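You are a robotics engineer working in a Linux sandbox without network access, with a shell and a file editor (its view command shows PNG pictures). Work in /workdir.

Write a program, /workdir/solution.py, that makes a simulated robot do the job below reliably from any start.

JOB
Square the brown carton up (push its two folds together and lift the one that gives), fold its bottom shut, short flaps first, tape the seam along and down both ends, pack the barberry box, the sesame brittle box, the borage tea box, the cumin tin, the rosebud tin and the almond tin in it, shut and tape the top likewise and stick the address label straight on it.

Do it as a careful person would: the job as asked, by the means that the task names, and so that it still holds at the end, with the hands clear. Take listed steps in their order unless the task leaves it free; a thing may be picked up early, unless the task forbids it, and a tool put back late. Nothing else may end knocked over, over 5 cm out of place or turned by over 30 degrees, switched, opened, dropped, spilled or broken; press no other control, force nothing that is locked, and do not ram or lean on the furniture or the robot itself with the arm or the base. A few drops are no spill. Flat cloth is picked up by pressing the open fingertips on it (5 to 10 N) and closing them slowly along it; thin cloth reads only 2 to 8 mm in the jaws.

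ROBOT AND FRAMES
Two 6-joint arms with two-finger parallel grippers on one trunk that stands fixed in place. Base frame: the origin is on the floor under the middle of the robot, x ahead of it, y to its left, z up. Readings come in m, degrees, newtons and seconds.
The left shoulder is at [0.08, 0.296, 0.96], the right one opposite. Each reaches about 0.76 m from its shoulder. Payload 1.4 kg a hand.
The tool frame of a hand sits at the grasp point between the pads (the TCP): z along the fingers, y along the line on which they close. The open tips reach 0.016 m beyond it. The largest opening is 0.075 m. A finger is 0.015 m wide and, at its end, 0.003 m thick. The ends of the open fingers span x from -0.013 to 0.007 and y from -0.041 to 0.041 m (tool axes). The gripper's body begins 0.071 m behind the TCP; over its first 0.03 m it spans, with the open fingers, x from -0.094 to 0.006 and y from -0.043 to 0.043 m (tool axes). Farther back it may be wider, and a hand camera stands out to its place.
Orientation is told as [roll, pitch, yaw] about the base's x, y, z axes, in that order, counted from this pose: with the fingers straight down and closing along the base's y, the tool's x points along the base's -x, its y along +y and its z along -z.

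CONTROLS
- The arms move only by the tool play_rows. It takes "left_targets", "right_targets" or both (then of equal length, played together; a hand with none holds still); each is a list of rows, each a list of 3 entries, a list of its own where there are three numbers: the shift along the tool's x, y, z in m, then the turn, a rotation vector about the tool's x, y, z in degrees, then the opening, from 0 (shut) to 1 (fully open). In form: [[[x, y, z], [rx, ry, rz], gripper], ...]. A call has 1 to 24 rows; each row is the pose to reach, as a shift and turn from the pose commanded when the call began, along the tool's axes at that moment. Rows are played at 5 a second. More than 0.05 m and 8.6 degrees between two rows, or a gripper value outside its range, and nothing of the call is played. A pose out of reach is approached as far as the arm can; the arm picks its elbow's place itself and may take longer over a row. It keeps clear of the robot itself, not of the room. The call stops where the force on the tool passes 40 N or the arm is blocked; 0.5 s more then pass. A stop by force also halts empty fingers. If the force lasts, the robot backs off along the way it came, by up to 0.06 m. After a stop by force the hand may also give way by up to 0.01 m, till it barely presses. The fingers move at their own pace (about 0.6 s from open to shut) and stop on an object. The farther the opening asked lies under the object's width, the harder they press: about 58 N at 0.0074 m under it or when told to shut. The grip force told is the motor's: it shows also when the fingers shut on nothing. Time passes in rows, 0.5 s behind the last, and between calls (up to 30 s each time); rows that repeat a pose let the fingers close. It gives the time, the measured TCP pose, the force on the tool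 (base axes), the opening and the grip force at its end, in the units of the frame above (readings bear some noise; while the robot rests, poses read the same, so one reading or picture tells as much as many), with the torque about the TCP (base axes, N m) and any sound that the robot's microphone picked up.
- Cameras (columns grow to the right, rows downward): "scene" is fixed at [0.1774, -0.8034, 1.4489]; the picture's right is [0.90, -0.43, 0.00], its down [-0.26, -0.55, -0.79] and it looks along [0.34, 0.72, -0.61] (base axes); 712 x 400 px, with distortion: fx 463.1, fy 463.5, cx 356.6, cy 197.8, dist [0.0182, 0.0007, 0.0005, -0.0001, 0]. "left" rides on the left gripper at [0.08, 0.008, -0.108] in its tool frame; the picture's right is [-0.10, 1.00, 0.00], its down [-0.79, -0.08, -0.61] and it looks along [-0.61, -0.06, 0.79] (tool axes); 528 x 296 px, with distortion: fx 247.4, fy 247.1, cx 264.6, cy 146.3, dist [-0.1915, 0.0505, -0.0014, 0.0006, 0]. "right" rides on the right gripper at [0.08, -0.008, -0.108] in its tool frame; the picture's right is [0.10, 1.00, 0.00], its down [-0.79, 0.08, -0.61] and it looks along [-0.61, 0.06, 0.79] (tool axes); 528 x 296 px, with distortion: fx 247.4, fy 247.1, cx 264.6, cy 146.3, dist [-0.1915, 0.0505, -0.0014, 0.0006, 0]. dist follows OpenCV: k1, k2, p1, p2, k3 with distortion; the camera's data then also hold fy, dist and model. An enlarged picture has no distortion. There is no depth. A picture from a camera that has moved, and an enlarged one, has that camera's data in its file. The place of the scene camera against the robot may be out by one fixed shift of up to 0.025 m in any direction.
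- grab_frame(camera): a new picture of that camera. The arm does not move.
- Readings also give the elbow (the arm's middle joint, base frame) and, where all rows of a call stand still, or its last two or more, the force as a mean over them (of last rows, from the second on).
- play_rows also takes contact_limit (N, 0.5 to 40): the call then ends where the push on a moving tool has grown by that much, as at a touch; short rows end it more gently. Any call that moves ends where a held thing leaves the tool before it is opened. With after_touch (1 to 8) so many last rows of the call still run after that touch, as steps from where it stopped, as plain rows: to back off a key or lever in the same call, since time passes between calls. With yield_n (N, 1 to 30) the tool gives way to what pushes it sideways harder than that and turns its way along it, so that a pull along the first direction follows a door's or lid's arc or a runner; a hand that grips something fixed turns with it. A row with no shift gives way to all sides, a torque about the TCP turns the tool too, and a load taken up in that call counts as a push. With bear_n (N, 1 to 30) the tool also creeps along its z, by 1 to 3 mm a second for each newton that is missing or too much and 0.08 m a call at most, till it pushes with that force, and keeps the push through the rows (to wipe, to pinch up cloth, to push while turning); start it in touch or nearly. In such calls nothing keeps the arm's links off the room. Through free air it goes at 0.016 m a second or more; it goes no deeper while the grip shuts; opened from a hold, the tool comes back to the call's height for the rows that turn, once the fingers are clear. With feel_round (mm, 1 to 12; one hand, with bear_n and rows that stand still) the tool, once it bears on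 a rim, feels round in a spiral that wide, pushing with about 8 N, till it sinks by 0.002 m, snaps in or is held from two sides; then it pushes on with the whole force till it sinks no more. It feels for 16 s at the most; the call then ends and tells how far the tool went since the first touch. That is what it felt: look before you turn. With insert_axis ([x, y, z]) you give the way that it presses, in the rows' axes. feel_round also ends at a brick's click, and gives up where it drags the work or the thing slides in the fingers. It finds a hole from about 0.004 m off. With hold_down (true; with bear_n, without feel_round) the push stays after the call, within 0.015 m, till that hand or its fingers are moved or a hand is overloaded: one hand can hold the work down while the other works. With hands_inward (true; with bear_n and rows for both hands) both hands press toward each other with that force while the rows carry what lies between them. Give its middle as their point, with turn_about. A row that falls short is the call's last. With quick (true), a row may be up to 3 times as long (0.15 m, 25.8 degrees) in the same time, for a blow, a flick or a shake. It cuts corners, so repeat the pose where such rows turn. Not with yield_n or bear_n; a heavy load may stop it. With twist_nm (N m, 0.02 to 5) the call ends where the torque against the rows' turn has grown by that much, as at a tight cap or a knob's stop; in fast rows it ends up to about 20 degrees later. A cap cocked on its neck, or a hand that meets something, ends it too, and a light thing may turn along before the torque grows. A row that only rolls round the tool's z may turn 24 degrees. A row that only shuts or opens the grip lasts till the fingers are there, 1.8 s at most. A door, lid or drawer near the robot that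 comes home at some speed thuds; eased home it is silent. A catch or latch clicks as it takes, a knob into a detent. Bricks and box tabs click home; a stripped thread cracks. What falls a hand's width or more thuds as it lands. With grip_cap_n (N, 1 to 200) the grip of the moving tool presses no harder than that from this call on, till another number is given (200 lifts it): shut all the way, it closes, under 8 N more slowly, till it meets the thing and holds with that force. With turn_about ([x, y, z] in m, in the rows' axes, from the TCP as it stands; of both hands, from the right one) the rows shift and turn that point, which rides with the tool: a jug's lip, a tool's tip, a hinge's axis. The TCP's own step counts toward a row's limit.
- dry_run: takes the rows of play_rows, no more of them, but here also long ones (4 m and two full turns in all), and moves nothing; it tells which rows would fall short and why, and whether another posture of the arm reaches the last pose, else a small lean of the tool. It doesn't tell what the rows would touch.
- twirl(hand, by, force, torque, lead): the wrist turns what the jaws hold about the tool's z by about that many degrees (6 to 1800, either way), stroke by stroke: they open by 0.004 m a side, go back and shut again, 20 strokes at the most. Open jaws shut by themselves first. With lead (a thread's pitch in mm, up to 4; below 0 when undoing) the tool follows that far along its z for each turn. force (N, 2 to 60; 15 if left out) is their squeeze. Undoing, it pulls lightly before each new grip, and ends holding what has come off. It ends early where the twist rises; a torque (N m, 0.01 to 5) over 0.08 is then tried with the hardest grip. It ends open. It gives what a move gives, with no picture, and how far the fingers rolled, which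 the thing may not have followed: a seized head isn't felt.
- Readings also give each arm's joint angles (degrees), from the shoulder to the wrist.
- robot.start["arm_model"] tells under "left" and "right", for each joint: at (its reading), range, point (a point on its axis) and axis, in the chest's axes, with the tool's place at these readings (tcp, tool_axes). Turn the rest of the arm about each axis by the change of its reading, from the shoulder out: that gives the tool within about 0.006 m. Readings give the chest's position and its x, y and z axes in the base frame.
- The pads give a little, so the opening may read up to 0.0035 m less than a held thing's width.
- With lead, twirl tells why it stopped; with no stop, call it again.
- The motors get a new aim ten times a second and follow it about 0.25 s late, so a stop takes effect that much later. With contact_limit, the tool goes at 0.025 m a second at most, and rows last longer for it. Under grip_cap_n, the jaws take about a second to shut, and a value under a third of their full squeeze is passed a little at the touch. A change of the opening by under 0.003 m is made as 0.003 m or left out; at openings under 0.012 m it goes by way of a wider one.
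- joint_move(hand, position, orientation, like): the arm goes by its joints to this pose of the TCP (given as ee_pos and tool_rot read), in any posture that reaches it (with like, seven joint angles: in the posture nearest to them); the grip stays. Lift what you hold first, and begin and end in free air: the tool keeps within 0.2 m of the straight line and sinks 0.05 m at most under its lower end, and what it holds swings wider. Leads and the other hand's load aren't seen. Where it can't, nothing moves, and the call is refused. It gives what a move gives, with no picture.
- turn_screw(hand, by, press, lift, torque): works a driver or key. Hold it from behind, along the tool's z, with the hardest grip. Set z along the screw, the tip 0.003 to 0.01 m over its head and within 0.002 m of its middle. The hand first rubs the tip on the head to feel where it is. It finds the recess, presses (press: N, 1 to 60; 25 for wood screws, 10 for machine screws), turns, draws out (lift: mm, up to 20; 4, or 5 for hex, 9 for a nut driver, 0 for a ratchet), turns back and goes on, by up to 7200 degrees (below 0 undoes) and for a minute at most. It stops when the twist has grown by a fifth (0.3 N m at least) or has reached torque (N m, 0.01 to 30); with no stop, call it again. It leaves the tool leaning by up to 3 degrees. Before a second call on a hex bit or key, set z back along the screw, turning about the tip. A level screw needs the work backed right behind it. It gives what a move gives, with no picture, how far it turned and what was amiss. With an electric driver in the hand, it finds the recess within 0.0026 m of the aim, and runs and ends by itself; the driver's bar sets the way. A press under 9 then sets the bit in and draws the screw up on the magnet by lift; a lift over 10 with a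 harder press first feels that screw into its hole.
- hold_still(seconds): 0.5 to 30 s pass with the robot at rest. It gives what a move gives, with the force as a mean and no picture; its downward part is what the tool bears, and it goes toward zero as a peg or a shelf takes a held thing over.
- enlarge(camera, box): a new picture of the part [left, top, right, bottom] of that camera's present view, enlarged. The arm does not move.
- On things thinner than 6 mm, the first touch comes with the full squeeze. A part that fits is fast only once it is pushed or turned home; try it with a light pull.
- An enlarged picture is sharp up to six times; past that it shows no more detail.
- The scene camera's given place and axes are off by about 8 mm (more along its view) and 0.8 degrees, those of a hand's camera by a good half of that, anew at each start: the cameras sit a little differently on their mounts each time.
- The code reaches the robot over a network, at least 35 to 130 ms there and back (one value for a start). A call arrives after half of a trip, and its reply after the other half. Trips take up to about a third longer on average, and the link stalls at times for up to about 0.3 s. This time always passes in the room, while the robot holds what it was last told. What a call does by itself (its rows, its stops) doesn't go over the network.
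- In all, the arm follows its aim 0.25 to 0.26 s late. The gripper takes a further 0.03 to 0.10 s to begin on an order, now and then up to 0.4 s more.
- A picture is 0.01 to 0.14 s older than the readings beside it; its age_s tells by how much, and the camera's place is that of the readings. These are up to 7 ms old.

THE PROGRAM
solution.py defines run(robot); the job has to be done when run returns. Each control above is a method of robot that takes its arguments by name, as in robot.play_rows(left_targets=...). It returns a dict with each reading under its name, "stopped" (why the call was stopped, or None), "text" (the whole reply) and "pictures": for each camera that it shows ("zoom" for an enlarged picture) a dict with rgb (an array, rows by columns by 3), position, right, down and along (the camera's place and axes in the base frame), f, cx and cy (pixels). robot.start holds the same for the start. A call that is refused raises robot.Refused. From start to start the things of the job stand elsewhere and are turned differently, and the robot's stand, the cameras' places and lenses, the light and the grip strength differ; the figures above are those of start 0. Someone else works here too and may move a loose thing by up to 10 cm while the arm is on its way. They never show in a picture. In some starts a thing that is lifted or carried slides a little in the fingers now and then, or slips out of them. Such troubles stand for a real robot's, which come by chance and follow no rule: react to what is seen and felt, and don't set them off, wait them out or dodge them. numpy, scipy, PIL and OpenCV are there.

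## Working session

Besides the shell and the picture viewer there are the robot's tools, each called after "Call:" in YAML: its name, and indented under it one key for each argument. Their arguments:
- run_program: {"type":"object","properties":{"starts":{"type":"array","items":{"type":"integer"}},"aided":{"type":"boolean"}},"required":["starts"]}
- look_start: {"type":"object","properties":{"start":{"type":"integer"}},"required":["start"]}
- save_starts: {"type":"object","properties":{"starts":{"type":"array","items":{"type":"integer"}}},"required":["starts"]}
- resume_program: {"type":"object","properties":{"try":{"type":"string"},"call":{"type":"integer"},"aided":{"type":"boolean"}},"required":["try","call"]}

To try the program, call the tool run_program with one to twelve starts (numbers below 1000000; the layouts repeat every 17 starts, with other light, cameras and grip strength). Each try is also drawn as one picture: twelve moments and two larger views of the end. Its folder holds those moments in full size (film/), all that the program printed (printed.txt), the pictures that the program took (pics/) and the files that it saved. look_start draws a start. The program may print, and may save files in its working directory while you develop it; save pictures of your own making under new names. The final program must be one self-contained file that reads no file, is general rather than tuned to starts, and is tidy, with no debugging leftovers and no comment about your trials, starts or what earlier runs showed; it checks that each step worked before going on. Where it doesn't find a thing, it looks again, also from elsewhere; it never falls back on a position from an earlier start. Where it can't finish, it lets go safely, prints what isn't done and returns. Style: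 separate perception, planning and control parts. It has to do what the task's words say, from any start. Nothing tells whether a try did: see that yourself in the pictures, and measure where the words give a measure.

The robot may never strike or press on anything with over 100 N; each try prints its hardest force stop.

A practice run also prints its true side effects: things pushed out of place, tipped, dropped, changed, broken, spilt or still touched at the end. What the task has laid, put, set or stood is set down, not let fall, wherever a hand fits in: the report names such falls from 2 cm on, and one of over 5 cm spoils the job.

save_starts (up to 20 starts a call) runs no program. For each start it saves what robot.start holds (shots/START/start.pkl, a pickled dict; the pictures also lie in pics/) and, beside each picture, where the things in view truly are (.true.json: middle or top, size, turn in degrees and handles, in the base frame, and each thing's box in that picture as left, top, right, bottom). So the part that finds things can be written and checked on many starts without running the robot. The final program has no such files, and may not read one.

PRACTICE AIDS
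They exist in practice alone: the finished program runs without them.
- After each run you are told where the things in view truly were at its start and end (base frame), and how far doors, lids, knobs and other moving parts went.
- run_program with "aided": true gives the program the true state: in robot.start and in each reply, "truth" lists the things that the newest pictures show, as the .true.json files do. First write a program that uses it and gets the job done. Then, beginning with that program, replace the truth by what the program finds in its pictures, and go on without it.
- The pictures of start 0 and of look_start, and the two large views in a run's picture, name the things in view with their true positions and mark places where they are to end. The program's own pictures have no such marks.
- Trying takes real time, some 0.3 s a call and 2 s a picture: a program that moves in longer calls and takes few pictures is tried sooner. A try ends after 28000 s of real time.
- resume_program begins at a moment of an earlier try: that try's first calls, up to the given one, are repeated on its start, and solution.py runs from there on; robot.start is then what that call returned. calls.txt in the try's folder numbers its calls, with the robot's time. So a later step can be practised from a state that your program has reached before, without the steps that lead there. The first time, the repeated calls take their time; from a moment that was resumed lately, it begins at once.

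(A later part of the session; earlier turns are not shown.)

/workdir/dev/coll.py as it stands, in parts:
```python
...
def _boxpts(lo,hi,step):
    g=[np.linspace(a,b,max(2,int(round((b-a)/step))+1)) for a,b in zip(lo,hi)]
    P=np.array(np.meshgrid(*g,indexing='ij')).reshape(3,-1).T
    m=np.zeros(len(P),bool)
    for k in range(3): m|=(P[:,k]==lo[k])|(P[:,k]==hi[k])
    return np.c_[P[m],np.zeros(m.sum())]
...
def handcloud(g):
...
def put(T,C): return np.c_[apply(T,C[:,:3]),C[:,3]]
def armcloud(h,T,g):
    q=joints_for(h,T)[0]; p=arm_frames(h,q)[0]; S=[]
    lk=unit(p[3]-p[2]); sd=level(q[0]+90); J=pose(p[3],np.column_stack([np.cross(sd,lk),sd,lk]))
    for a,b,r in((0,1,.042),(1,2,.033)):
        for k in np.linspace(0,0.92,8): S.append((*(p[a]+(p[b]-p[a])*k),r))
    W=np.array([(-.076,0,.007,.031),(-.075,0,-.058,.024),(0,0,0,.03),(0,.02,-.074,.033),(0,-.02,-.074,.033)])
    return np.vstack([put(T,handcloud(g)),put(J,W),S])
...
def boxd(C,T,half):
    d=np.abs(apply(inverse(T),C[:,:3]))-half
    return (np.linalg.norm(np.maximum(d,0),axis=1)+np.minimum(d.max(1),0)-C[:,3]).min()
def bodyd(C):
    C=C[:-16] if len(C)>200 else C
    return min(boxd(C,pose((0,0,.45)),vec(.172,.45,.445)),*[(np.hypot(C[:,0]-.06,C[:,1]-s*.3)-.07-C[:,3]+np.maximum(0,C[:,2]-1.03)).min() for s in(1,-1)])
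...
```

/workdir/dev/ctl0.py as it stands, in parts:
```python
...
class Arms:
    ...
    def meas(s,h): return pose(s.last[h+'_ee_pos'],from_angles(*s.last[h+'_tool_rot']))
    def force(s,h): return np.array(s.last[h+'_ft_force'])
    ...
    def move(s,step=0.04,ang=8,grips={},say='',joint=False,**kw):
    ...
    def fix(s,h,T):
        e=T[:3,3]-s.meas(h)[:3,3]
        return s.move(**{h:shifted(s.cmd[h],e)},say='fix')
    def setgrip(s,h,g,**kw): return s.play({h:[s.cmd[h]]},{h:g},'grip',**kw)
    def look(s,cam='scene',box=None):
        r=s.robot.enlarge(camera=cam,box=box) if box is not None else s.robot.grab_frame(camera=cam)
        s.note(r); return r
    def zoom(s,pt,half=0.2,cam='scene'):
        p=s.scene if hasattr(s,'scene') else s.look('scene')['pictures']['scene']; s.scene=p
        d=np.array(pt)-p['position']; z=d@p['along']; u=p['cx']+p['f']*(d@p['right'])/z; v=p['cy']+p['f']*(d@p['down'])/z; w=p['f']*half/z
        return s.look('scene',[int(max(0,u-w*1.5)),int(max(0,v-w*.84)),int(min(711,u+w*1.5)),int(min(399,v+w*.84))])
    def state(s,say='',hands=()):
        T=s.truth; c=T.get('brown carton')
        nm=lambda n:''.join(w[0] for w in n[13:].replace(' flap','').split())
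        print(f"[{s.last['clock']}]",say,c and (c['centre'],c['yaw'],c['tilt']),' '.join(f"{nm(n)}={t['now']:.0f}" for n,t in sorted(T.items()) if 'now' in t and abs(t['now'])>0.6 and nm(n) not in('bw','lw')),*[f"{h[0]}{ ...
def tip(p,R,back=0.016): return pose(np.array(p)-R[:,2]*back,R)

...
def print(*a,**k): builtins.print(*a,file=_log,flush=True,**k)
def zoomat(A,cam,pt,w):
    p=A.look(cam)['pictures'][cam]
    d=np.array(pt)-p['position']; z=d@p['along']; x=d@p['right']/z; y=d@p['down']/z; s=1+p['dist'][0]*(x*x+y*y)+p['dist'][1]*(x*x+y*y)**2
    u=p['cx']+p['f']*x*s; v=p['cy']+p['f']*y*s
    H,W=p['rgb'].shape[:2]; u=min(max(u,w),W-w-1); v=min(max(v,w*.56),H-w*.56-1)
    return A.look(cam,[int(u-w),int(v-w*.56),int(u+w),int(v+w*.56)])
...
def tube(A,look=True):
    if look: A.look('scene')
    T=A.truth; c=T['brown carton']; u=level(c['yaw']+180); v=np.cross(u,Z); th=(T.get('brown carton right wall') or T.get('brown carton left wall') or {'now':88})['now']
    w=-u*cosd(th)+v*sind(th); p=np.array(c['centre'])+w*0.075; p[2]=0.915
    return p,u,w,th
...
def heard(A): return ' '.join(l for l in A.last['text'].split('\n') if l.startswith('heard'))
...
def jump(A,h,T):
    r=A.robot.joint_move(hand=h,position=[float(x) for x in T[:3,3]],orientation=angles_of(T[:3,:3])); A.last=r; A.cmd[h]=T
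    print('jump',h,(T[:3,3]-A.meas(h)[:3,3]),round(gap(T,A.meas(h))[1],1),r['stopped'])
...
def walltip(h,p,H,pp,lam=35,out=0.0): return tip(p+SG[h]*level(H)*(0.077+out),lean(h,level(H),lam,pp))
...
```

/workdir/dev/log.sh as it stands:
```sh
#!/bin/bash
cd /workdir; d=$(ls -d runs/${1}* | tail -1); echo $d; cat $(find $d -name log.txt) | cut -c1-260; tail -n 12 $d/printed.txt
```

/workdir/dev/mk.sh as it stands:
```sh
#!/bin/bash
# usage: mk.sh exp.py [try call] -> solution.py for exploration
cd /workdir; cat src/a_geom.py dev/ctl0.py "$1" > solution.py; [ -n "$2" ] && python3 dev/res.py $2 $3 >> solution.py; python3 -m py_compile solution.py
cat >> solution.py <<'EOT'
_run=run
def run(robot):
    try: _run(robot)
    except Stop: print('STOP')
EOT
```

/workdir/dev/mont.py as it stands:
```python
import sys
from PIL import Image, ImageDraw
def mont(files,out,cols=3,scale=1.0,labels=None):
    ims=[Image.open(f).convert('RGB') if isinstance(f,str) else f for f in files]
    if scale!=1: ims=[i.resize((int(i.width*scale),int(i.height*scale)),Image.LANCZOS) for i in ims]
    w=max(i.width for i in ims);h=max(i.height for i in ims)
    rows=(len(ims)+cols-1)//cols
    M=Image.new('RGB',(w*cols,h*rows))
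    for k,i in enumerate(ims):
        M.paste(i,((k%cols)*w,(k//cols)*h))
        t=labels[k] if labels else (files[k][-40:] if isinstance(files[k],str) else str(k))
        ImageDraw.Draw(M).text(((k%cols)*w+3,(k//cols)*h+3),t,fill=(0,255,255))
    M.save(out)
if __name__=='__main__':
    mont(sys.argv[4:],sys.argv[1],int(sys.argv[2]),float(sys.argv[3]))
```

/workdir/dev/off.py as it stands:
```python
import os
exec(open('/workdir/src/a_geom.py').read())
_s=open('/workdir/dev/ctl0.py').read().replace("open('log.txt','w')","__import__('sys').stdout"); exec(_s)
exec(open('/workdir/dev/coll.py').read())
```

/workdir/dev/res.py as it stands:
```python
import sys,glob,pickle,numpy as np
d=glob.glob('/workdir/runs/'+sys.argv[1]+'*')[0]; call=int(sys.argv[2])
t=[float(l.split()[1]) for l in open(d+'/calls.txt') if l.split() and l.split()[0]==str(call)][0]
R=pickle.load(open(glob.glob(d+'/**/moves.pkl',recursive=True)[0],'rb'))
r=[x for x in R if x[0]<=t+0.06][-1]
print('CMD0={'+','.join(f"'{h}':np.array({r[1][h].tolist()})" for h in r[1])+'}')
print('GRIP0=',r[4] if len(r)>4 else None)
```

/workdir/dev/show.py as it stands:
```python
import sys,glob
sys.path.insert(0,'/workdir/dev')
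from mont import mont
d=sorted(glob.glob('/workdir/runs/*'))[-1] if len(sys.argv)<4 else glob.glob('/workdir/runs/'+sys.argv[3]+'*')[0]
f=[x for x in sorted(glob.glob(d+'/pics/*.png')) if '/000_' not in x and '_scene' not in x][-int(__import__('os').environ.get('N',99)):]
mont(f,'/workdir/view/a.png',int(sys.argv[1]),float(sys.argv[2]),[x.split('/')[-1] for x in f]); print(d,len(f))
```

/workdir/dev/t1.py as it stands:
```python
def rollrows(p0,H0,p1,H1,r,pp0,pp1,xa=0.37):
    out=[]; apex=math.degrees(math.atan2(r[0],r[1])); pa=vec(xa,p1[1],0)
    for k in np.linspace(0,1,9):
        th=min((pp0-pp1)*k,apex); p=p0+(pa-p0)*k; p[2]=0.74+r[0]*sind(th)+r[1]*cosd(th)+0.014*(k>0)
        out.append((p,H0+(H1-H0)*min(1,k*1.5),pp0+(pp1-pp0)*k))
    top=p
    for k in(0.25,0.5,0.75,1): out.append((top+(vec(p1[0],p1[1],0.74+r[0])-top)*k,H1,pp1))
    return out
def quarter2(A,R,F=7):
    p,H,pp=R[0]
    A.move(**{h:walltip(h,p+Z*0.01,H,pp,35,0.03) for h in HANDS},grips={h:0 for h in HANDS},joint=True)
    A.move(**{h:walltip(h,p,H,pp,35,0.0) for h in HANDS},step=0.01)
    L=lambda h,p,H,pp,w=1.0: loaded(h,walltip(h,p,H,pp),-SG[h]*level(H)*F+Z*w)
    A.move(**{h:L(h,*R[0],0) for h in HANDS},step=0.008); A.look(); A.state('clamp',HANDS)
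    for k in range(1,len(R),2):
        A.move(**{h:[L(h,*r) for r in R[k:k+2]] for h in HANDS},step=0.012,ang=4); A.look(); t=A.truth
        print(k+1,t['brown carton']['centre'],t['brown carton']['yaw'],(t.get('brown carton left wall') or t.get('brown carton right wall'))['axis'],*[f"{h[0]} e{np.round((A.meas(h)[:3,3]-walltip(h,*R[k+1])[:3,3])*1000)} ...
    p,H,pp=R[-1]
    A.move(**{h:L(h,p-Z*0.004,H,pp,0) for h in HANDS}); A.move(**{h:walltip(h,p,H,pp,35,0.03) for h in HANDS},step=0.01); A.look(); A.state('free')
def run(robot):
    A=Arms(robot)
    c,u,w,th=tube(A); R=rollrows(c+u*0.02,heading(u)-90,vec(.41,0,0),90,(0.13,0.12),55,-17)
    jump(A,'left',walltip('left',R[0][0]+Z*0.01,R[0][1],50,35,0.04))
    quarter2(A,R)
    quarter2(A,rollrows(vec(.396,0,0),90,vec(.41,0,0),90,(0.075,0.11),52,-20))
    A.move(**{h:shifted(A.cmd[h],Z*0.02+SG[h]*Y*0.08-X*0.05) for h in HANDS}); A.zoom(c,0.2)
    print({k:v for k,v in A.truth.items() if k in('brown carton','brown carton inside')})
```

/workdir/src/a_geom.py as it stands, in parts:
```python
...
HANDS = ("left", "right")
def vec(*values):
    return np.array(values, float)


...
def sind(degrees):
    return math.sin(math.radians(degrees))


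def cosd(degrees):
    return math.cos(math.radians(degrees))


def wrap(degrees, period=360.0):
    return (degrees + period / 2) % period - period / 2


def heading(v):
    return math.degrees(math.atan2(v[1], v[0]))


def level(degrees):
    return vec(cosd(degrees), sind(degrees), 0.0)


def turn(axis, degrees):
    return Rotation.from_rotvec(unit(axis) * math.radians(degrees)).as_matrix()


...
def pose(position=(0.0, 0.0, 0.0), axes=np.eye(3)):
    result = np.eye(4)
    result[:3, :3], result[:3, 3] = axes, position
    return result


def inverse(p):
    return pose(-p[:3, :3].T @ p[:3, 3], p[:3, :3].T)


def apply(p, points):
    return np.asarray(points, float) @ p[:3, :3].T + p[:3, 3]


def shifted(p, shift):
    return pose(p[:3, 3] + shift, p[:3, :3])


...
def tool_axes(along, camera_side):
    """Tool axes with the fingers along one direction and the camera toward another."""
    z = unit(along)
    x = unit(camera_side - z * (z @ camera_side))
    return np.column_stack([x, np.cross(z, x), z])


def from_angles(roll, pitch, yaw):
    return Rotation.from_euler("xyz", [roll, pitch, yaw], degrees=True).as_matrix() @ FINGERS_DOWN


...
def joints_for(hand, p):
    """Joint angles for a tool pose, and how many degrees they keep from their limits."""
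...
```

```bash
cd /workdir; python3 - <<'EOT'
s=open('dev/t1.py').read()
s=s.replace("    jump(A,'left',walltip('left',R[0][0]+Z*0.01,R[0][1],55,35,0.04))","").replace("    jump(A,'left',walltip('left',R[0][0]+Z*0.01,R[0][1],50,35,0.04))","    jump(A,'left',pose((0.3,0.25,0.98),from_angles(0,-30,0))); A.look(); A.state('jumped')\n    A.move(**{h:walltip(h,R[0][0]+Z*0.09,R[0][1],55,35,0.06) for h in HANDS},grips={h:0 for h in HANDS},joint=True); A.look(); A.state('above')")
s=s.replace("    A.move(**{h:walltip(h,p,H,pp,35,0.0) for h in HANDS},step=0.01)","    A.look(); A.state('near'); A.move(**{h:walltip(h,p,H,pp,35,0.0) for h in HANDS},step=0.01); A.look(); A.state('touch')")
open('dev/t1.py','w').write(s)
EOT
cat > dev/t0.py <<'EOT'
exec(open('/workdir/dev/off.py').read()); exec(open('/workdir/dev/t1.py').read())
c=vec(.427,-.009,0);u=level(154); B=pose(c+Z*.83,turn(Z,154))
R=rollrows(c+u*0.02,64,vec(.41,0,0),90,(0.13,0.12),55,-17)
for h in HANDS:
  for dz,o in((.09,.06),(.01,.03),(0,0)):
    T=walltip(h,R[0][0]+Z*dz,64,55,35,o); C=armcloud(h,T,0); print(h,round(joints_for(h,T)[1]),round(1000*boxd(C,B,vec(.11,.077,.091))),round(1000*boxd(C[60:],B,vec(.11,.077,.091))))
EOT
python3 dev/t0.py; dev/mk.sh dev/t1.py 048 266
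```

```text
left 38 63 84
left 41 28 39
left 45 -2 9
right 24 63 84
right 17 28 39
right 23 -2 9
```

Call:
resume_program:
  try: "048_start13"
  call: 266
  aided: true

```text
start 13: the program ran to its end; ended at 367 s after 50 calls; force stops 0; side effects: none; picture: runs/055_start13/film.png
truly, at the start (base frame, m): brown carton middle [0.398, 0.084, 0.742], turned -90.0 degrees; barberry box middle [0.627, 0.404, 0.758], turned -34.0 degrees; brown carton inside top [0.353, 0.084, 0.818], turned -90.0 degrees; sesame brittle box middle [0.387, 0.292, 0.755], turned 38.0 degrees; borage tea box middle [0.587, 0.266, 0.76], turned -62.0 degrees; cumin tin middle [0.424, 0.397, 0.759], turned -56.0 degrees; rosebud tin middle [0.282, 0.316, 0.76], turned 137.0 degrees; almond tin middle [0.305, 0.409, 0.76], turned -60.0 degrees; address label middle [0.558, -0.449, 0.815], turned -81.0 degrees; brown carton back bottom flap middle [0.308, -0.065, 0.751], turned to 0.0 degrees (shut 90.0, open 0.0); brown carton right bottom flap middle [0.311, -0.1, 0.744], turned to -0.0 degrees (shut 90.0, open 0.0); brown carton front bottom flap middle [0.309, 0.085, 0.742], turned to 0.0 degrees (shut 90.0, open 0.0); brown carton left bottom flap middle [0.313, 0.12, 0.748], turned to 0.0 degrees (shut 90.0, open 0.0); brown carton back wall middle [0.397, -0.066, 0.751], turned to 178.0 degrees (shut 90.0, open 0.0); brown carton right wall middle [0.396, -0.101, 0.744], turned to 2.0 degrees (shut 90.0, open 0.0); brown carton left wall middle [0.398, 0.119, 0.748], turned to 2.0 degrees (shut 90.0, open 0.0)
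truly, at the end (base frame, m): brown carton middle [0.403, -0.078, 0.792], turned 178.0 degrees; barberry box middle [0.627, 0.404, 0.758], turned -34.0 degrees; sesame brittle box middle [0.387, 0.292, 0.755], turned 38.0 degrees; borage tea box middle [0.587, 0.266, 0.76], turned -62.0 degrees; cumin tin middle [0.424, 0.397, 0.759], turned -56.0 degrees; rosebud tin middle [0.282, 0.316, 0.76], turned 137.0 degrees; almond tin middle [0.305, 0.409, 0.76], turned -60.0 degrees; address label middle [0.558, -0.449, 0.815], turned -81.0 degrees; brown carton back top flap middle [0.402, 0.077, 0.881], turned to -1.1 degrees (shut 90.0, open 0.0); red tape gun middle [0.344, -0.327, 0.769], turned 69.0 degrees; brown carton front top flap middle [0.403, -0.077, 0.881], turned to 1.2 degrees (shut 90.0, open 0.0); brown carton back wall middle [0.402, 0.076, 0.792], turned to 92.6 degrees (shut 90.0, open 0.0); brown carton front bottom flap middle [0.405, -0.04, 0.742], turned to 90.2 degrees (shut 90.0, open 0.0); brown carton back bottom flap middle [0.4, 0.038, 0.742], turned to 90.2 degrees (shut 90.0, open 0.0); brown carton right top flap middle [0.292, 0.002, 0.877], turned to 1.2 degrees (shut 90.0, open 0.0); brown carton right wall middle [0.291, 0.003, 0.792], turned to 87.4 degrees (shut 90.0, open 0.0)
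truly, parts that move: brown carton back bottom flap turns from 90 (shut) to 0 (open) degrees: 0 at the start, 0 to 90.3 on the way, 90.2 at the end; brown carton right bottom flap turns from 90 (shut) to 0 (open) degrees: -0 at the start, -0 to 90 on the way, 89.9 at the end; brown carton front bottom flap turns from 90 (shut) to 0 (open) degrees: 0 at the start, 0 to 90.3 on the way, 90.2 at the end; brown carton left bottom flap turns from 90 (shut) to 0 (open) degrees: 0 at the start, 0 to 90 on the way, 89.9 at the end; brown carton back wall turns from 90 (shut) to 0 (open) degrees: 178 at the start, 92.6 to 178 on the way, 92.6 at the end; brown carton right wall turns from 90 (shut) to 0 (open) degrees: 2 at the start, 2 to 87.4 on the way, 87.4 at the end; brown carton left wall turns from 90 (shut) to 0 (open) degrees: 2 at the start, 2 to 87.4 on the way, 87.4 at the end; brown carton left top flap turns from 90 (shut) to 0 (open) degrees: -1.3 at the start, -1.3 to -1.3 on the way, -1.3 at the end
```

```bash
cd /workdir; dev/log.sh | sed 's/[a-z][a-z]=[-0-9]* //g';  N=1 python3 dev/show.py 1 1
```

```text
runs/055_start13
jump left [-0.0013  0.0007  0.0007] 0.6 None
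[322.1] jumped ([0.391, -0.075, 0.866], -26.0, 90) lt=-1
[326.4] above ([0.391, -0.075, 0.866], -26.0, 90) rw=87
[327.8] near ([0.391, -0.075, 0.866], -26.0, 90) rw=87
[329.4] touch ([0.393, -0.079, 0.866], -25.0, 90) rw=87
[331.4] clamp ([0.392, -0.079, 0.867], -25.0, 90) l[0.4376 0.0808 0.8702] F[2.8 7.1 0.2] r[ 0.3582 -0.0752  0.8634] F[-4.2 -7.2  1.1]
2 [0.396, -0.078, 0.901] -16.0 [0.31, -0.1, 0.94] l e[ 2.  1. -1.] r e[-3. -2. -7.]
4 [0.398, -0.077, 0.911] -4.0 [0.63, -0.1, 0.77] l e[2. 1. 2.] r e[-3. -3. -4.]
6 [0.39, -0.075, 0.904] 8.0 [0.85, -0.04, 0.52] l e[0. 1. 2.] r e[-4. -4. -4.]
8 [0.37, -0.074, 0.897] 22.0 [0.97, -0.05, 0.23] l e[-0.  1.  3.] r e[-5. -4. -4.]
10 [0.389, -0.074, 0.869] 24.0 [0.98, -0.04, 0.17] l e[-1.  1.  3.] r e[-5. -3. -0.]
12 [0.4, -0.076, 0.853] 88.0 [1.0, -0.04, 0.0] l e[-2.  1. 12.] r e[-7. -3.  8.]
[345.5] free ([0.4, -0.076, 0.853], 88.0, 87) rw=87
[348.2] near ([0.4, -0.076, 0.853], 88.0, 87) rw=87
[349.9] touch ([0.402, -0.078, 0.853], 87.0, 87) rw=87
[351.6] clamp ([0.404, -0.078, 0.853], 88.0, 87) l[0.3855 0.0865 0.8588] F[-3.4  9.8  2.5] r[ 0.3851 -0.0893  0.8554] F[ 0.9 -7.7  0.2]
2 [0.402, -0.076, 0.883] 178.0 [0.96, 0.01, -0.27] l e[-3.  1. -0.] r e[ 4. -3.  1.]
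4 [0.393, -0.077, 0.879] 177.0 [0.83, 0.02, -0.56] l e[-5.  0. -0.] r e[ 3. -4. -2.]
6 [0.383, -0.077, 0.871] 177.0 [0.61, 0.03, -0.79] l e[-4.  1.  2.] r e[ 2. -4. -4.]
8 [0.369, -0.077, 0.865] 176.0 [0.33, 0.06, -0.94] l e[-4. -0.  4.] r e[-1. -4. -5.]
10 [0.387, -0.078, 0.83] 176.0 [0.32, 0.06, -0.94] l e[-6. -1.  6.] r e[-2. -5. -4.]
12 [0.403, -0.078, 0.796] 178.0 [0.03, 0.04, -1.0] l e[-5. -1.  6.] r e[-3. -4. -1.]
[365.4] free ([0.403, -0.078, 0.792], 178.0, 90) rw=87
{'brown carton': {'name': 'brown carton', 'centre': [0.403, -0.078, 0.792], 'size': [0.22, 0.101, 0.004], 'yaw': 178.0, 'tilt': 90, 'foot_top_z': [0.742, 0.843]}, 'brown carton inside': {'name': 'brown carton inside', 'top': [0.432, -0.009, 0.944], 'size': [0.
/workdir/runs/055_start13 1
```

```bash
cd /workdir
cat > dev/p0.py <<'EOT'
exec(open('/workdir/dev/off.py').read())
def walls():
    return [(pose((s*.106,0,.8285)),vec(.002,.071,.0885)) for s in(1,-1)]+[(pose((0,s*.073,.8305)),vec(.108,.002,.0905)) for s in(1,-1)]
def dense(g):
    C=handcloud(g); cube=_boxpts((75,-9,-135),(110,25,-100),9)/1000; rod=np.array([(x,0,-120,6) for x in range(-10,80,4)])/1000
    return np.vstack([C[:-1],cube,rod])
for g in(0.8,):
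  C=dense(g)
  for tz in(0.778,0.788,0.815):
    for v in(0.0,0.03,0.036):
      row=[]
      for u in(0,0.02,0.04,0.055,0.07):
        best=max((min(boxd(put(tip((u,v,tz),turn(X,l)@turn(Y,-t)@tool_axes(-Z,X)),C)[C[:,2]<0],*w) for w in walls()),t,l) for t in range(-4,36,3) for l in(0,8,14,20,26))
        row.append(f"{best[0]*1000:3.0f}({best[1]},{best[2]})")
      print(tz,v,*row)
EOT
python3 dev/p0.py
```

```text
0.778 0.0   1(-4,8)   5(14,0)  13(23,0)  17(29,0)  18(35,0)
0.778 0.03   1(-4,26)   5(14,20)   3(23,26)   1(26,26)  -1(14,14)
0.778 0.036   1(-4,26)   5(14,26)   1(29,0)   1(35,0)   1(35,0)
0.788 0.0   1(-4,8)   7(14,8)  17(20,0)  18(26,0)  18(35,0)
0.788 0.03   1(-4,26)   5(14,26)   4(23,26)   2(5,14)   3(14,20)
0.788 0.036   1(-4,26)   5(14,26)   1(11,0)   1(5,0)   1(11,0)
0.815 0.0  10(-1,0)  18(5,0)  18(20,0)  18(20,0)  18(20,0)
0.815 0.03   4(2,14)   8(11,26)  11(-4,20)  15(2,26)  15(2,26)
0.815 0.036   2(2,20)   7(11,26)   9(-1,26)   9(-1,26)   9(-1,26)
```

```bash
cd /workdir; cat >> dev/p0.py <<'EOT'
EOT
python3 - <<'EOT'
s=open('/workdir/dev/p0.py').read().split("for g in(0.8,)")[0]
exec(s)
C=dense(0.8); C=C[C[:,2]<0]
W=walls()
for tz in(0.78,0.79):
  for v in(0.033,0.038):
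    for ymax,lmax in((10,12),(20,12),(40,12),(10,20),(20,20),(40,0)):
      row=[]
      for u in(0.03,0.05,0.07):
        best=max((min(boxd(put(tip((u,v,tz),turn(Z,y)@turn(X,l)@turn(Y,-t)@tool_axes(-Z,X)),C),*w) for w in W),t,l,y) for t in range(8,33,4) for l in range(0,lmax+1,4) for y in range(0,ymax+1,5))
        row.append(f"{best[0]*1000:3.0f}(t{best[1]},l{best[2]},y{best[3]})")
      print(tz,v,ymax,lmax,*row)
EOT
```

```text
0.78 0.033 10 12   2(t24,l12,y10)   3(t32,l12,y10)   3(t32,l12,y10)
0.78 0.033 20 12   4(t24,l12,y20)   8(t32,l12,y20)   5(t32,l8,y20)
0.78 0.033 40 12   4(t24,l12,y20)   8(t32,l12,y20)   5(t32,l8,y20)
0.78 0.033 10 20   5(t24,l20,y5)   9(t32,l20,y10)   3(t32,l12,y10)
0.78 0.033 20 20   5(t24,l20,y5)   9(t32,l20,y10)   5(t32,l8,y20)
0.78 0.033 40 0  -0(t16,l0,y40)   1(t32,l0,y25)   1(t32,l0,y25)
0.78 0.038 10 12   3(t16,l0,y0)   3(t24,l0,y0)   3(t24,l0,y0)
0.78 0.038 20 12   3(t16,l0,y0)   3(t32,l12,y20)   3(t24,l0,y0)
0.78 0.038 40 12   4(t24,l12,y25)   5(t32,l12,y25)   3(t32,l8,y25)
0.78 0.038 10 20   5(t24,l20,y10)   4(t32,l20,y10)   3(t24,l0,y0)
0.78 0.038 20 20   5(t24,l20,y10)   5(t32,l16,y20)   3(t24,l0,y0)
0.78 0.038 40 0   3(t16,l0,y0)   3(t24,l0,y0)   3(t24,l0,y0)
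0.79 0.033 10 12   2(t24,l12,y10)   3(t32,l12,y10)   3(t32,l12,y10)
0.79 0.033 20 12   6(t20,l12,y20)   8(t32,l12,y20)   8(t32,l12,y20)
0.79 0.033 40 12   6(t20,l12,y20)   8(t32,l12,y20)   8(t32,l12,y20)
0.79 0.033 10 20   7(t20,l16,y10)   9(t32,l20,y10)   7(t32,l16,y10)
0.79 0.033 20 20   7(t20,l16,y10)   9(t32,l20,y15)   8(t32,l12,y20)
0.79 0.033 40 0   0(t16,l0,y40)   1(t32,l0,y25)   1(t32,l0,y25)
0.79 0.038 10 12   3(t16,l0,y0)   3(t24,l0,y0)   3(t24,l0,y0)
0.79 0.038 20 12   3(t16,l0,y0)   3(t32,l12,y20)   3(t32,l12,y20)
0.79 0.038 40 12   4(t24,l12,y25)   5(t32,l12,y25)   5(t32,l12,y25)
0.79 0.038 10 20   5(t24,l20,y10)   5(t28,l20,y10)   4(t16,l20,y10)
0.79 0.038 20 20   5(t24,l20,y20)   6(t32,l20,y15)   5(t16,l20,y15)
0.79 0.038 40 0   3(t16,l0,y0)   3(t24,l0,y0)   3(t24,l0,y0)
```

```bash
cd /workdir
cat > dev/l1.py <<'EOT'
def run(robot):
    A=Arms(robot); A.look(); t=A.truth['address label']; print(t); c=np.array(t['centre'])
    A.zoom(c,0.07)
    A.move(right=pose(c+vec(-0.13,0.02,0.05),from_angles(0,-45,-10)),joint=True); zoomat(A,'right',c,130)
    A.move(right=pose(c+vec(-0.06,0.1,0.03),from_angles(0,-40,-50)),joint=True); zoomat(A,'right',c,130)
EOT
dev/mk.sh dev/l1.py 048 266
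```

```text
(no output)
```

Call:
resume_program:
  try: "048_start13"
  call: 266
  aided: true

```text
start 13: the program ran to its end; ended at 328 s after 9 calls; force stops 0; side effects: none; picture: runs/056_start13/film.png
truly, at the start (base frame, m): brown carton middle [0.398, 0.084, 0.742], turned -90.0 degrees; barberry box middle [0.627, 0.404, 0.758], turned -34.0 degrees; brown carton inside top [0.353, 0.084, 0.818], turned -90.0 degrees; sesame brittle box middle [0.387, 0.292, 0.755], turned 38.0 degrees; borage tea box middle [0.587, 0.266, 0.76], turned -62.0 degrees; cumin tin middle [0.424, 0.397, 0.759], turned -56.0 degrees; rosebud tin middle [0.282, 0.316, 0.76], turned 137.0 degrees; almond tin middle [0.305, 0.409, 0.76], turned -60.0 degrees; address label middle [0.558, -0.449, 0.815], turned -81.0 degrees; brown carton back bottom flap middle [0.308, -0.065, 0.751], turned to 0.0 degrees (shut 90.0, open 0.0); brown carton right bottom flap middle [0.311, -0.1, 0.744], turned to -0.0 degrees (shut 90.0, open 0.0); brown carton front bottom flap middle [0.309, 0.085, 0.742], turned to 0.0 degrees (shut 90.0, open 0.0); brown carton left bottom flap middle [0.313, 0.12, 0.748], turned to 0.0 degrees (shut 90.0, open 0.0); brown carton back wall middle [0.397, -0.066, 0.751], turned to 178.0 degrees (shut 90.0, open 0.0); brown carton right wall middle [0.396, -0.101, 0.744], turned to 2.0 degrees (shut 90.0, open 0.0); brown carton left wall middle [0.398, 0.119, 0.748], turned to 2.0 degrees (shut 90.0, open 0.0)
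truly, at the end (base frame, m): brown carton middle [0.391, -0.075, 0.866], turned -26.0 degrees; barberry box middle [0.627, 0.404, 0.758], turned -34.0 degrees; brown carton inside top [0.425, -0.006, 0.911], turned -26.0 degrees; sesame brittle box middle [0.387, 0.292, 0.755], turned 38.0 degrees; borage tea box middle [0.587, 0.266, 0.76], turned -62.0 degrees; cumin tin middle [0.424, 0.397, 0.759], turned -56.0 degrees; rosebud tin middle [0.282, 0.316, 0.76], turned 137.0 degrees; almond tin middle [0.305, 0.409, 0.76], turned -60.0 degrees; address label middle [0.558, -0.449, 0.815], turned -81.0 degrees; label feeder middle [0.584, -0.444, 0.777], turned -81.0 degrees; red tape gun middle [0.344, -0.327, 0.769], turned 69.0 degrees; brown carton left wall middle [0.327, 0.042, 0.866], turned to 87.4 degrees (shut 90.0, open 0.0); brown carton left bottom flap middle [0.361, 0.024, 0.913], turned to 90.0 degrees (shut 90.0, open 0.0); brown carton left top flap middle [0.326, 0.042, 0.782], turned to -1.3 degrees (shut 90.0, open 0.0); brown carton back bottom flap middle [0.447, 0.026, 0.917], turned to 90.3 degrees (shut 90.0, open 0.0); brown carton front bottom flap middle [0.408, -0.04, 0.917], turned to 90.3 degrees (shut 90.0, open 0.0)
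truly, parts that move: brown carton back bottom flap turns from 90 (shut) to 0 (open) degrees: 0 at the start, 0 to 90.3 on the way, 90.3 at the end; brown carton right bottom flap turns from 90 (shut) to 0 (open) degrees: -0 at the start, -0 to -0 on the way, -0 at the end; brown carton front bottom flap turns from 90 (shut) to 0 (open) degrees: 0 at the start, 0 to 90.3 on the way, 90.3 at the end; brown carton left bottom flap turns from 90 (shut) to 0 (open) degrees: 0 at the start, 0 to 90 on the way, 90 at the end; brown carton back wall turns from 90 (shut) to 0 (open) degrees: 178 at the start, 178 to 178 on the way, 178 at the end; brown carton right wall turns from 90 (shut) to 0 (open) degrees: 2 at the start, 2 to 2 on the way, 2 at the end; brown carton left wall turns from 90 (shut) to 0 (open) degrees: 2 at the start, 2 to 87.4 on the way, 87.4 at the end; brown carton left top flap turns from 90 (shut) to 0 (open) degrees: -1.3 at the start, -1.3 to -1.3 on the way, -1.3 at the end
```

```bash
cd /workdir; dev/log.sh;  N=5 python3 dev/show.py 3 0.8
```

```text
runs/056_start13
{'name': 'address label', 'centre': [0.558, -0.449, 0.815], 'size': [0.076, 0.114, 0.0], 'yaw': -81.0, 'tilt': 0, 'foot_top_z': [0.814, 0.816]}
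/workdir/runs/056_start13 5
```

View /workdir/view/a.png

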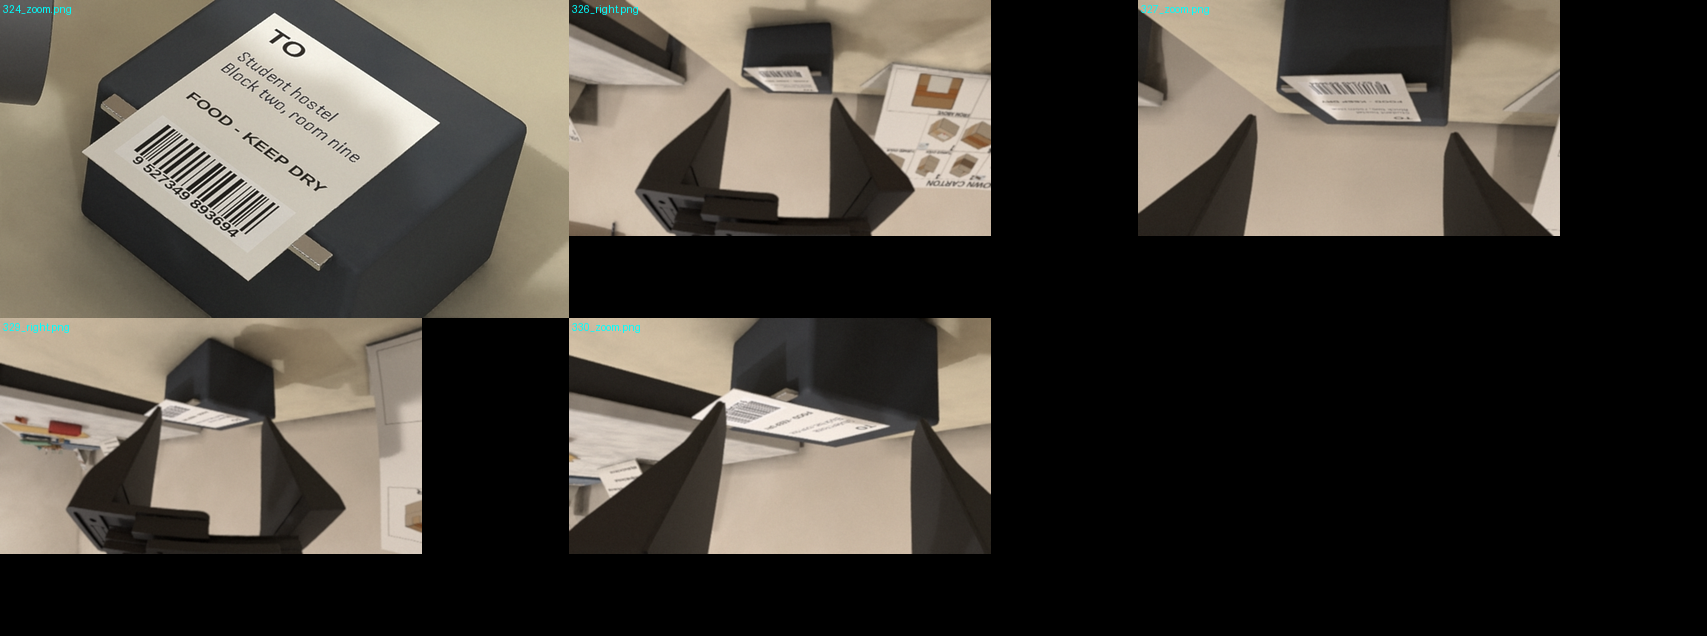

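```bash
cd /workdir; cat >> dev/ctl0.py <<'EOT'
def labelframe(t): return pose(t['centre'],turn(Z,t['yaw']+90))
def labelgrip(phi,el,cam,back=0.014):
    """label frame: x away from robot. phi=heading of fingers, el=dip"""
    z=level(phi)*cosd(el)-Z*sind(el); lat=-np.sign(phi)*np.interp(abs(phi),[15,50],[0,0.022])
    return tip(vec(-0.057+np.interp(abs(phi),[0,90],[0.02,0.014]),lat,0),tool_axes(z,level(phi+90*cam)))
EOT
cat > dev/l0.py <<'EOT'
exec(open('/workdir/dev/off.py').read())
import json
for s in range(17):
    T={t['name']:t for f in('scene','right') for t in json.load(open(f'/workdir/shots/{s}/pics/000_{f}.true.json'))['things']}
    if 'address label' not in T: print(s,'none'); continue
    L=labelframe(T['address label']); row=[]
    for phi in(-75,-50,-25,0,25,50,75):
        els=[el for el in range(0,60,5) if max(joints_for('right',L@labelgrip(phi,el,c))[1] for c in(1,-1))>5 and bodyd(armcloud('right',L@labelgrip(phi,el,1),0.3))>0.01]
        row.append(els[0] if els else '--')
    print(s,L[:2,3],round(heading(L[:3,0])),row)
EOT
python3 dev/l0.py
```

```text
0 [ 0.479 -0.459] -37 [50, 10, 5, 20, 25, 10, 10]
1 [ 0.56 -0.49] 0 [0, 10, 15, 10, 0, '--', '--']
2 [ 0.517 -0.475] 38 [20, 20, 5, 10, '--', '--', '--']
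3 [ 0.456 -0.532] -35 [30, 5, 10, 30, 20, 5, 10]
4 [ 0.455 -0.415] -7 [10, 15, 30, 30, 15, 10, 30]
5 [ 0.511 -0.507] -26 [25, 5, 10, 20, 15, 5, 20]
6 [ 0.56 -0.44] 0 [5, 5, 15, 15, 5, 10, '--']
7 [ 0.409 -0.471] 6 [20, 30, 35, 20, 10, 30, 55]
8 [ 0.56 -0.39] 0 [10, 5, 15, 15, 5, 10, '--']
9 [ 0.501 -0.52 ] 29 [15, 20, 10, 0, '--', '--', '--']
10 [ 0.574 -0.398] -14 [55, 0, 10, 15, 10, 5, 20]
11 [ 0.395 -0.358] 0 [5, 25, 45, 40, 25, 5, 25]
12 [ 0.56 -0.39] 0 [10, 5, 15, 15, 5, 10, '--']
13 [ 0.558 -0.449] 9 [5, 10, 20, 10, 0, '--', '--']
14 [ 0.46 -0.54] 0 [5, 25, 30, 10, 5, 40, '--']
15 [ 0.483 -0.478] 27 [20, 30, 15, 5, 25, '--', '--']
16 [ 0.453 -0.553] 5 [10, 30, 20, 5, 10, '--', '--']
```

```bash
cd /workdir; cat > dev/l1.py <<'EOT'
def run(robot):
    A=Arms(robot); A.look(); L=labelframe(A.truth['address label']); c=L[:3,3]
    cam=max((1,-1),key=lambda k:joints_for('right',L@labelgrip(0,20,k))[1]); G=L@labelgrip(0,20,cam); print(cam,joints_for('right',G))
    d=L[:3,0]
    def st(s):
        A.look(); t=A.truth['address label']; print(s,t['centre'],t['size'],t['yaw'],t['tilt'],t['foot_top_z'],A.meas('right')[:3,3],A.last['right_grip_width'],A.force('right'),heard(A))
    A.move(right=shifted(G,-d*0.05+Z*0.06),joint=True,grips={'right':0.45}); A.move(right=[shifted(G,-d*0.05),G],step=0.015); A.fix('right',G); A.zoom(c,0.07); A.look('right')
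    A.setgrip('right',0.0); A.move(right=A.cmd['right']); st('shut'); A.zoom(c,0.07)
    for k in(0.01,0.03,0.06,0.1): A.move(right=shifted(G,-d*k*0.5+Z*k*0.7),step=0.008); st(k)
    A.zoom(c-d*0.05+Z*0.05,0.09); A.look('right')
EOT
dev/mk.sh dev/l1.py 048 266
```

```text
(no output)
```

Call:
resume_program:
  try: "048_start13"
  call: 266
  aided: true

```text
start 13: the program ran to its end; ended at 335 s after 21 calls; force stops 0; side effects: pc label is still touched; picture: runs/057_start13/film.png
truly, at the start (base frame, m): brown carton middle [0.398, 0.084, 0.742], turned -90.0 degrees; barberry box middle [0.627, 0.404, 0.758], turned -34.0 degrees; brown carton inside top [0.353, 0.084, 0.818], turned -90.0 degrees; sesame brittle box middle [0.387, 0.292, 0.755], turned 38.0 degrees; borage tea box middle [0.587, 0.266, 0.76], turned -62.0 degrees; cumin tin middle [0.424, 0.397, 0.759], turned -56.0 degrees; rosebud tin middle [0.282, 0.316, 0.76], turned 137.0 degrees; almond tin middle [0.305, 0.409, 0.76], turned -60.0 degrees; address label middle [0.558, -0.449, 0.815], turned -81.0 degrees; brown carton back bottom flap middle [0.308, -0.065, 0.751], turned to 0.0 degrees (shut 90.0, open 0.0); brown carton right bottom flap middle [0.311, -0.1, 0.744], turned to -0.0 degrees (shut 90.0, open 0.0); brown carton front bottom flap middle [0.309, 0.085, 0.742], turned to 0.0 degrees (shut 90.0, open 0.0); brown carton left bottom flap middle [0.313, 0.12, 0.748], turned to 0.0 degrees (shut 90.0, open 0.0); brown carton back wall middle [0.397, -0.066, 0.751], turned to 178.0 degrees (shut 90.0, open 0.0); brown carton right wall middle [0.396, -0.101, 0.744], turned to 2.0 degrees (shut 90.0, open 0.0); brown carton left wall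 middle [0.398, 0.119, 0.748], turned to 2.0 degrees (shut 90.0, open 0.0)
truly, at the end (base frame, m): brown carton middle [0.391, -0.075, 0.866], turned -26.0 degrees; barberry box middle [0.627, 0.404, 0.758], turned -34.0 degrees; brown carton inside top [0.425, -0.006, 0.911], turned -26.0 degrees; sesame brittle box middle [0.387, 0.292, 0.755], turned 38.0 degrees; borage tea box middle [0.587, 0.266, 0.76], turned -62.0 degrees; cumin tin middle [0.424, 0.397, 0.759], turned -56.0 degrees; rosebud tin middle [0.282, 0.316, 0.76], turned 137.0 degrees; address label middle [0.503, -0.458, 0.869], turned -81.0 degrees; brown carton left wall middle [0.327, 0.042, 0.866], turned to 87.4 degrees (shut 90.0, open 0.0); label feeder middle [0.584, -0.444, 0.777], turned -81.0 degrees; brown carton left bottom flap middle [0.361, 0.024, 0.913], turned to 90.0 degrees (shut 90.0, open 0.0); brown carton left top flap middle [0.326, 0.042, 0.782], turned to -1.3 degrees (shut 90.0, open 0.0); red tape gun middle [0.344, -0.327, 0.769], turned 69.0 degrees; brown carton back bottom flap middle [0.447, 0.026, 0.917], turned to 90.3 degrees (shut 90.0, open 0.0); brown carton front bottom flap middle [0.408, -0.04, 0.917], turned to 90.3 degrees (shut 90.0, open 0.0); brown carton back top flap middle [0.464, 0.061, 0.778], turned to -1.3 degrees (shut 90.0, open 0.0)
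truly, parts that move: brown carton back bottom flap turns from 90 (shut) to 0 (open) degrees: 0 at the start, 0 to 90.3 on the way, 90.3 at the end; brown carton right bottom flap turns from 90 (shut) to 0 (open) degrees: -0 at the start, -0 to -0 on the way, -0 at the end; brown carton front bottom flap turns from 90 (shut) to 0 (open) degrees: 0 at the start, 0 to 90.3 on the way, 90.3 at the end; brown carton left bottom flap turns from 90 (shut) to 0 (open) degrees: 0 at the start, 0 to 90 on the way, 90 at the end; brown carton back wall turns from 90 (shut) to 0 (open) degrees: 178 at the start, 178 to 178 on the way, 178 at the end; brown carton right wall turns from 90 (shut) to 0 (open) degrees: 2 at the start, 2 to 2 on the way, 2 at the end; brown carton left wall turns from 90 (shut) to 0 (open) degrees: 2 at the start, 2 to 87.4 on the way, 87.4 at the end; brown carton left top flap turns from 90 (shut) to 0 (open) degrees: -1.3 at the start, -1.3 to -1.3 on the way, -1.3 at the end
```

```bash
cd /workdir; dev/log.sh;  N=5 python3 dev/show.py 3 0.7
```

```text
runs/057_start13
1 (array([-36.9852,  45.8488, 124.7851, -52.9877,  42.5155,  70.5066]), np.float64(35.01232540620542))
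shut [0.559, -0.448, 0.821] [0.076, 0.114, 0.0] -81.0 0 [0.815, 0.828] [ 0.5064 -0.4582  0.8191] 0.0001 [-0.9 -0.3  0. ] 
0.01 [0.555, -0.449, 0.825] [0.076, 0.114, 0.0] -80.0 9 [0.815, 0.835] [ 0.5017 -0.4613  0.8265] 0.0001 [ 1.8 -1.5 -2. ] 
0.03 [0.544, -0.451, 0.832] [0.076, 0.114, 0.0] -80.0 18 [0.815, 0.849] [ 0.4924 -0.462   0.8411] 0.0001 [ 1.6 -1.  -2. ] 
0.06 [0.525, -0.454, 0.843] [0.076, 0.114, 0.0] -80.0 32 [0.815, 0.871] [ 0.4778 -0.4642  0.8625] 0.0001 [ 0.6 -0.5 -1.9] 
0.1 [0.503, -0.458, 0.869] [0.076, 0.114, 0.0] -81.0 33 [0.84, 0.898] [ 0.4574 -0.4673  0.8909] 0.0001 [ 0.9 -0.6 -2.8] 
/workdir/runs/057_start13 5
```

View /workdir/view/a.png

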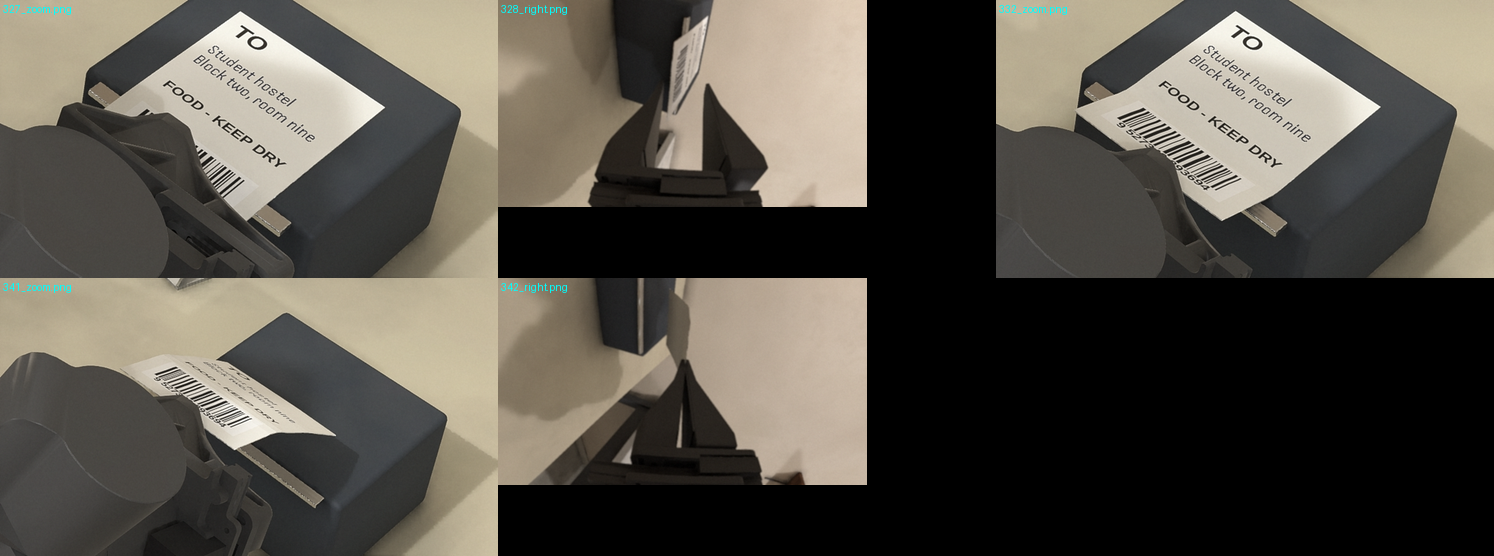

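```bash
cd /workdir; cat > dev/l2.py <<'EOT'
def run(robot):
    A=Arms(robot); c,u,w,th=tube(A); c[2]=0.921; v=np.cross(u,Z)
    L=pose(c-v*0.034,turn(Z,heading(-u))); d=L[:3,0]
    def st(s):
        A.look(); t=A.truth['address label']; print(s,np.round(apply(inverse(L),t['centre'])*1000),round(wrap(t['yaw']+90-heading(d))),t['tilt'],t['foot_top_z'],np.round(apply(inverse(L),apply(A.meas('right'),(0,0,.016)))*1000),A.last['right_grip_width'],A.force('right'),heard(A))
    P=lambda h,el=25,b=0: shifted(L@labelgrip(0,el,1),Z*(h+0.003)+d*(0.094-math.sqrt(0.094**2-min(h,0.055)**2)-b))
    print([round(joints_for('right',P(h))[1]) for h in(0,.08)],joints_for('right',P(0))[0], bodyd(armcloud('right',P(0),0)),cc(armcloud('right',P(0),0),armcloud('left',A.cmd['left'],0)))
    jump(A,'left',pose((0.3,0.3,0.98),from_angles(0,-30,0)))
    A.move(right=shifted(A.cmd['right'],Z*0.14)); A.move(right=P(0.09),joint=True); st('above')
    for h in(0.06,0.045,0.03,0.015,0.0): A.move(right=P(h),step=0.008); st(h)
    A.zoom(c,0.1)
    A.move(right=P(0.003,30),grips={'right':0.12}); A.move(right=A.cmd['right']); st('open')
    for b in(0.01,0.02,0.035): A.move(right=P(0.003,30,b),step=0.005); st(b)
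    A.move(right=P(0.03,30,0.09)); st('away'); A.zoom(c,0.1)
EOT
dev/mk.sh dev/l2.py 057 $(tail -1 runs/057*/calls.txt | cut -d' ' -f1); tail -1 runs/057*/calls.txt
```

```text
287 334.9 s grab_frame
```

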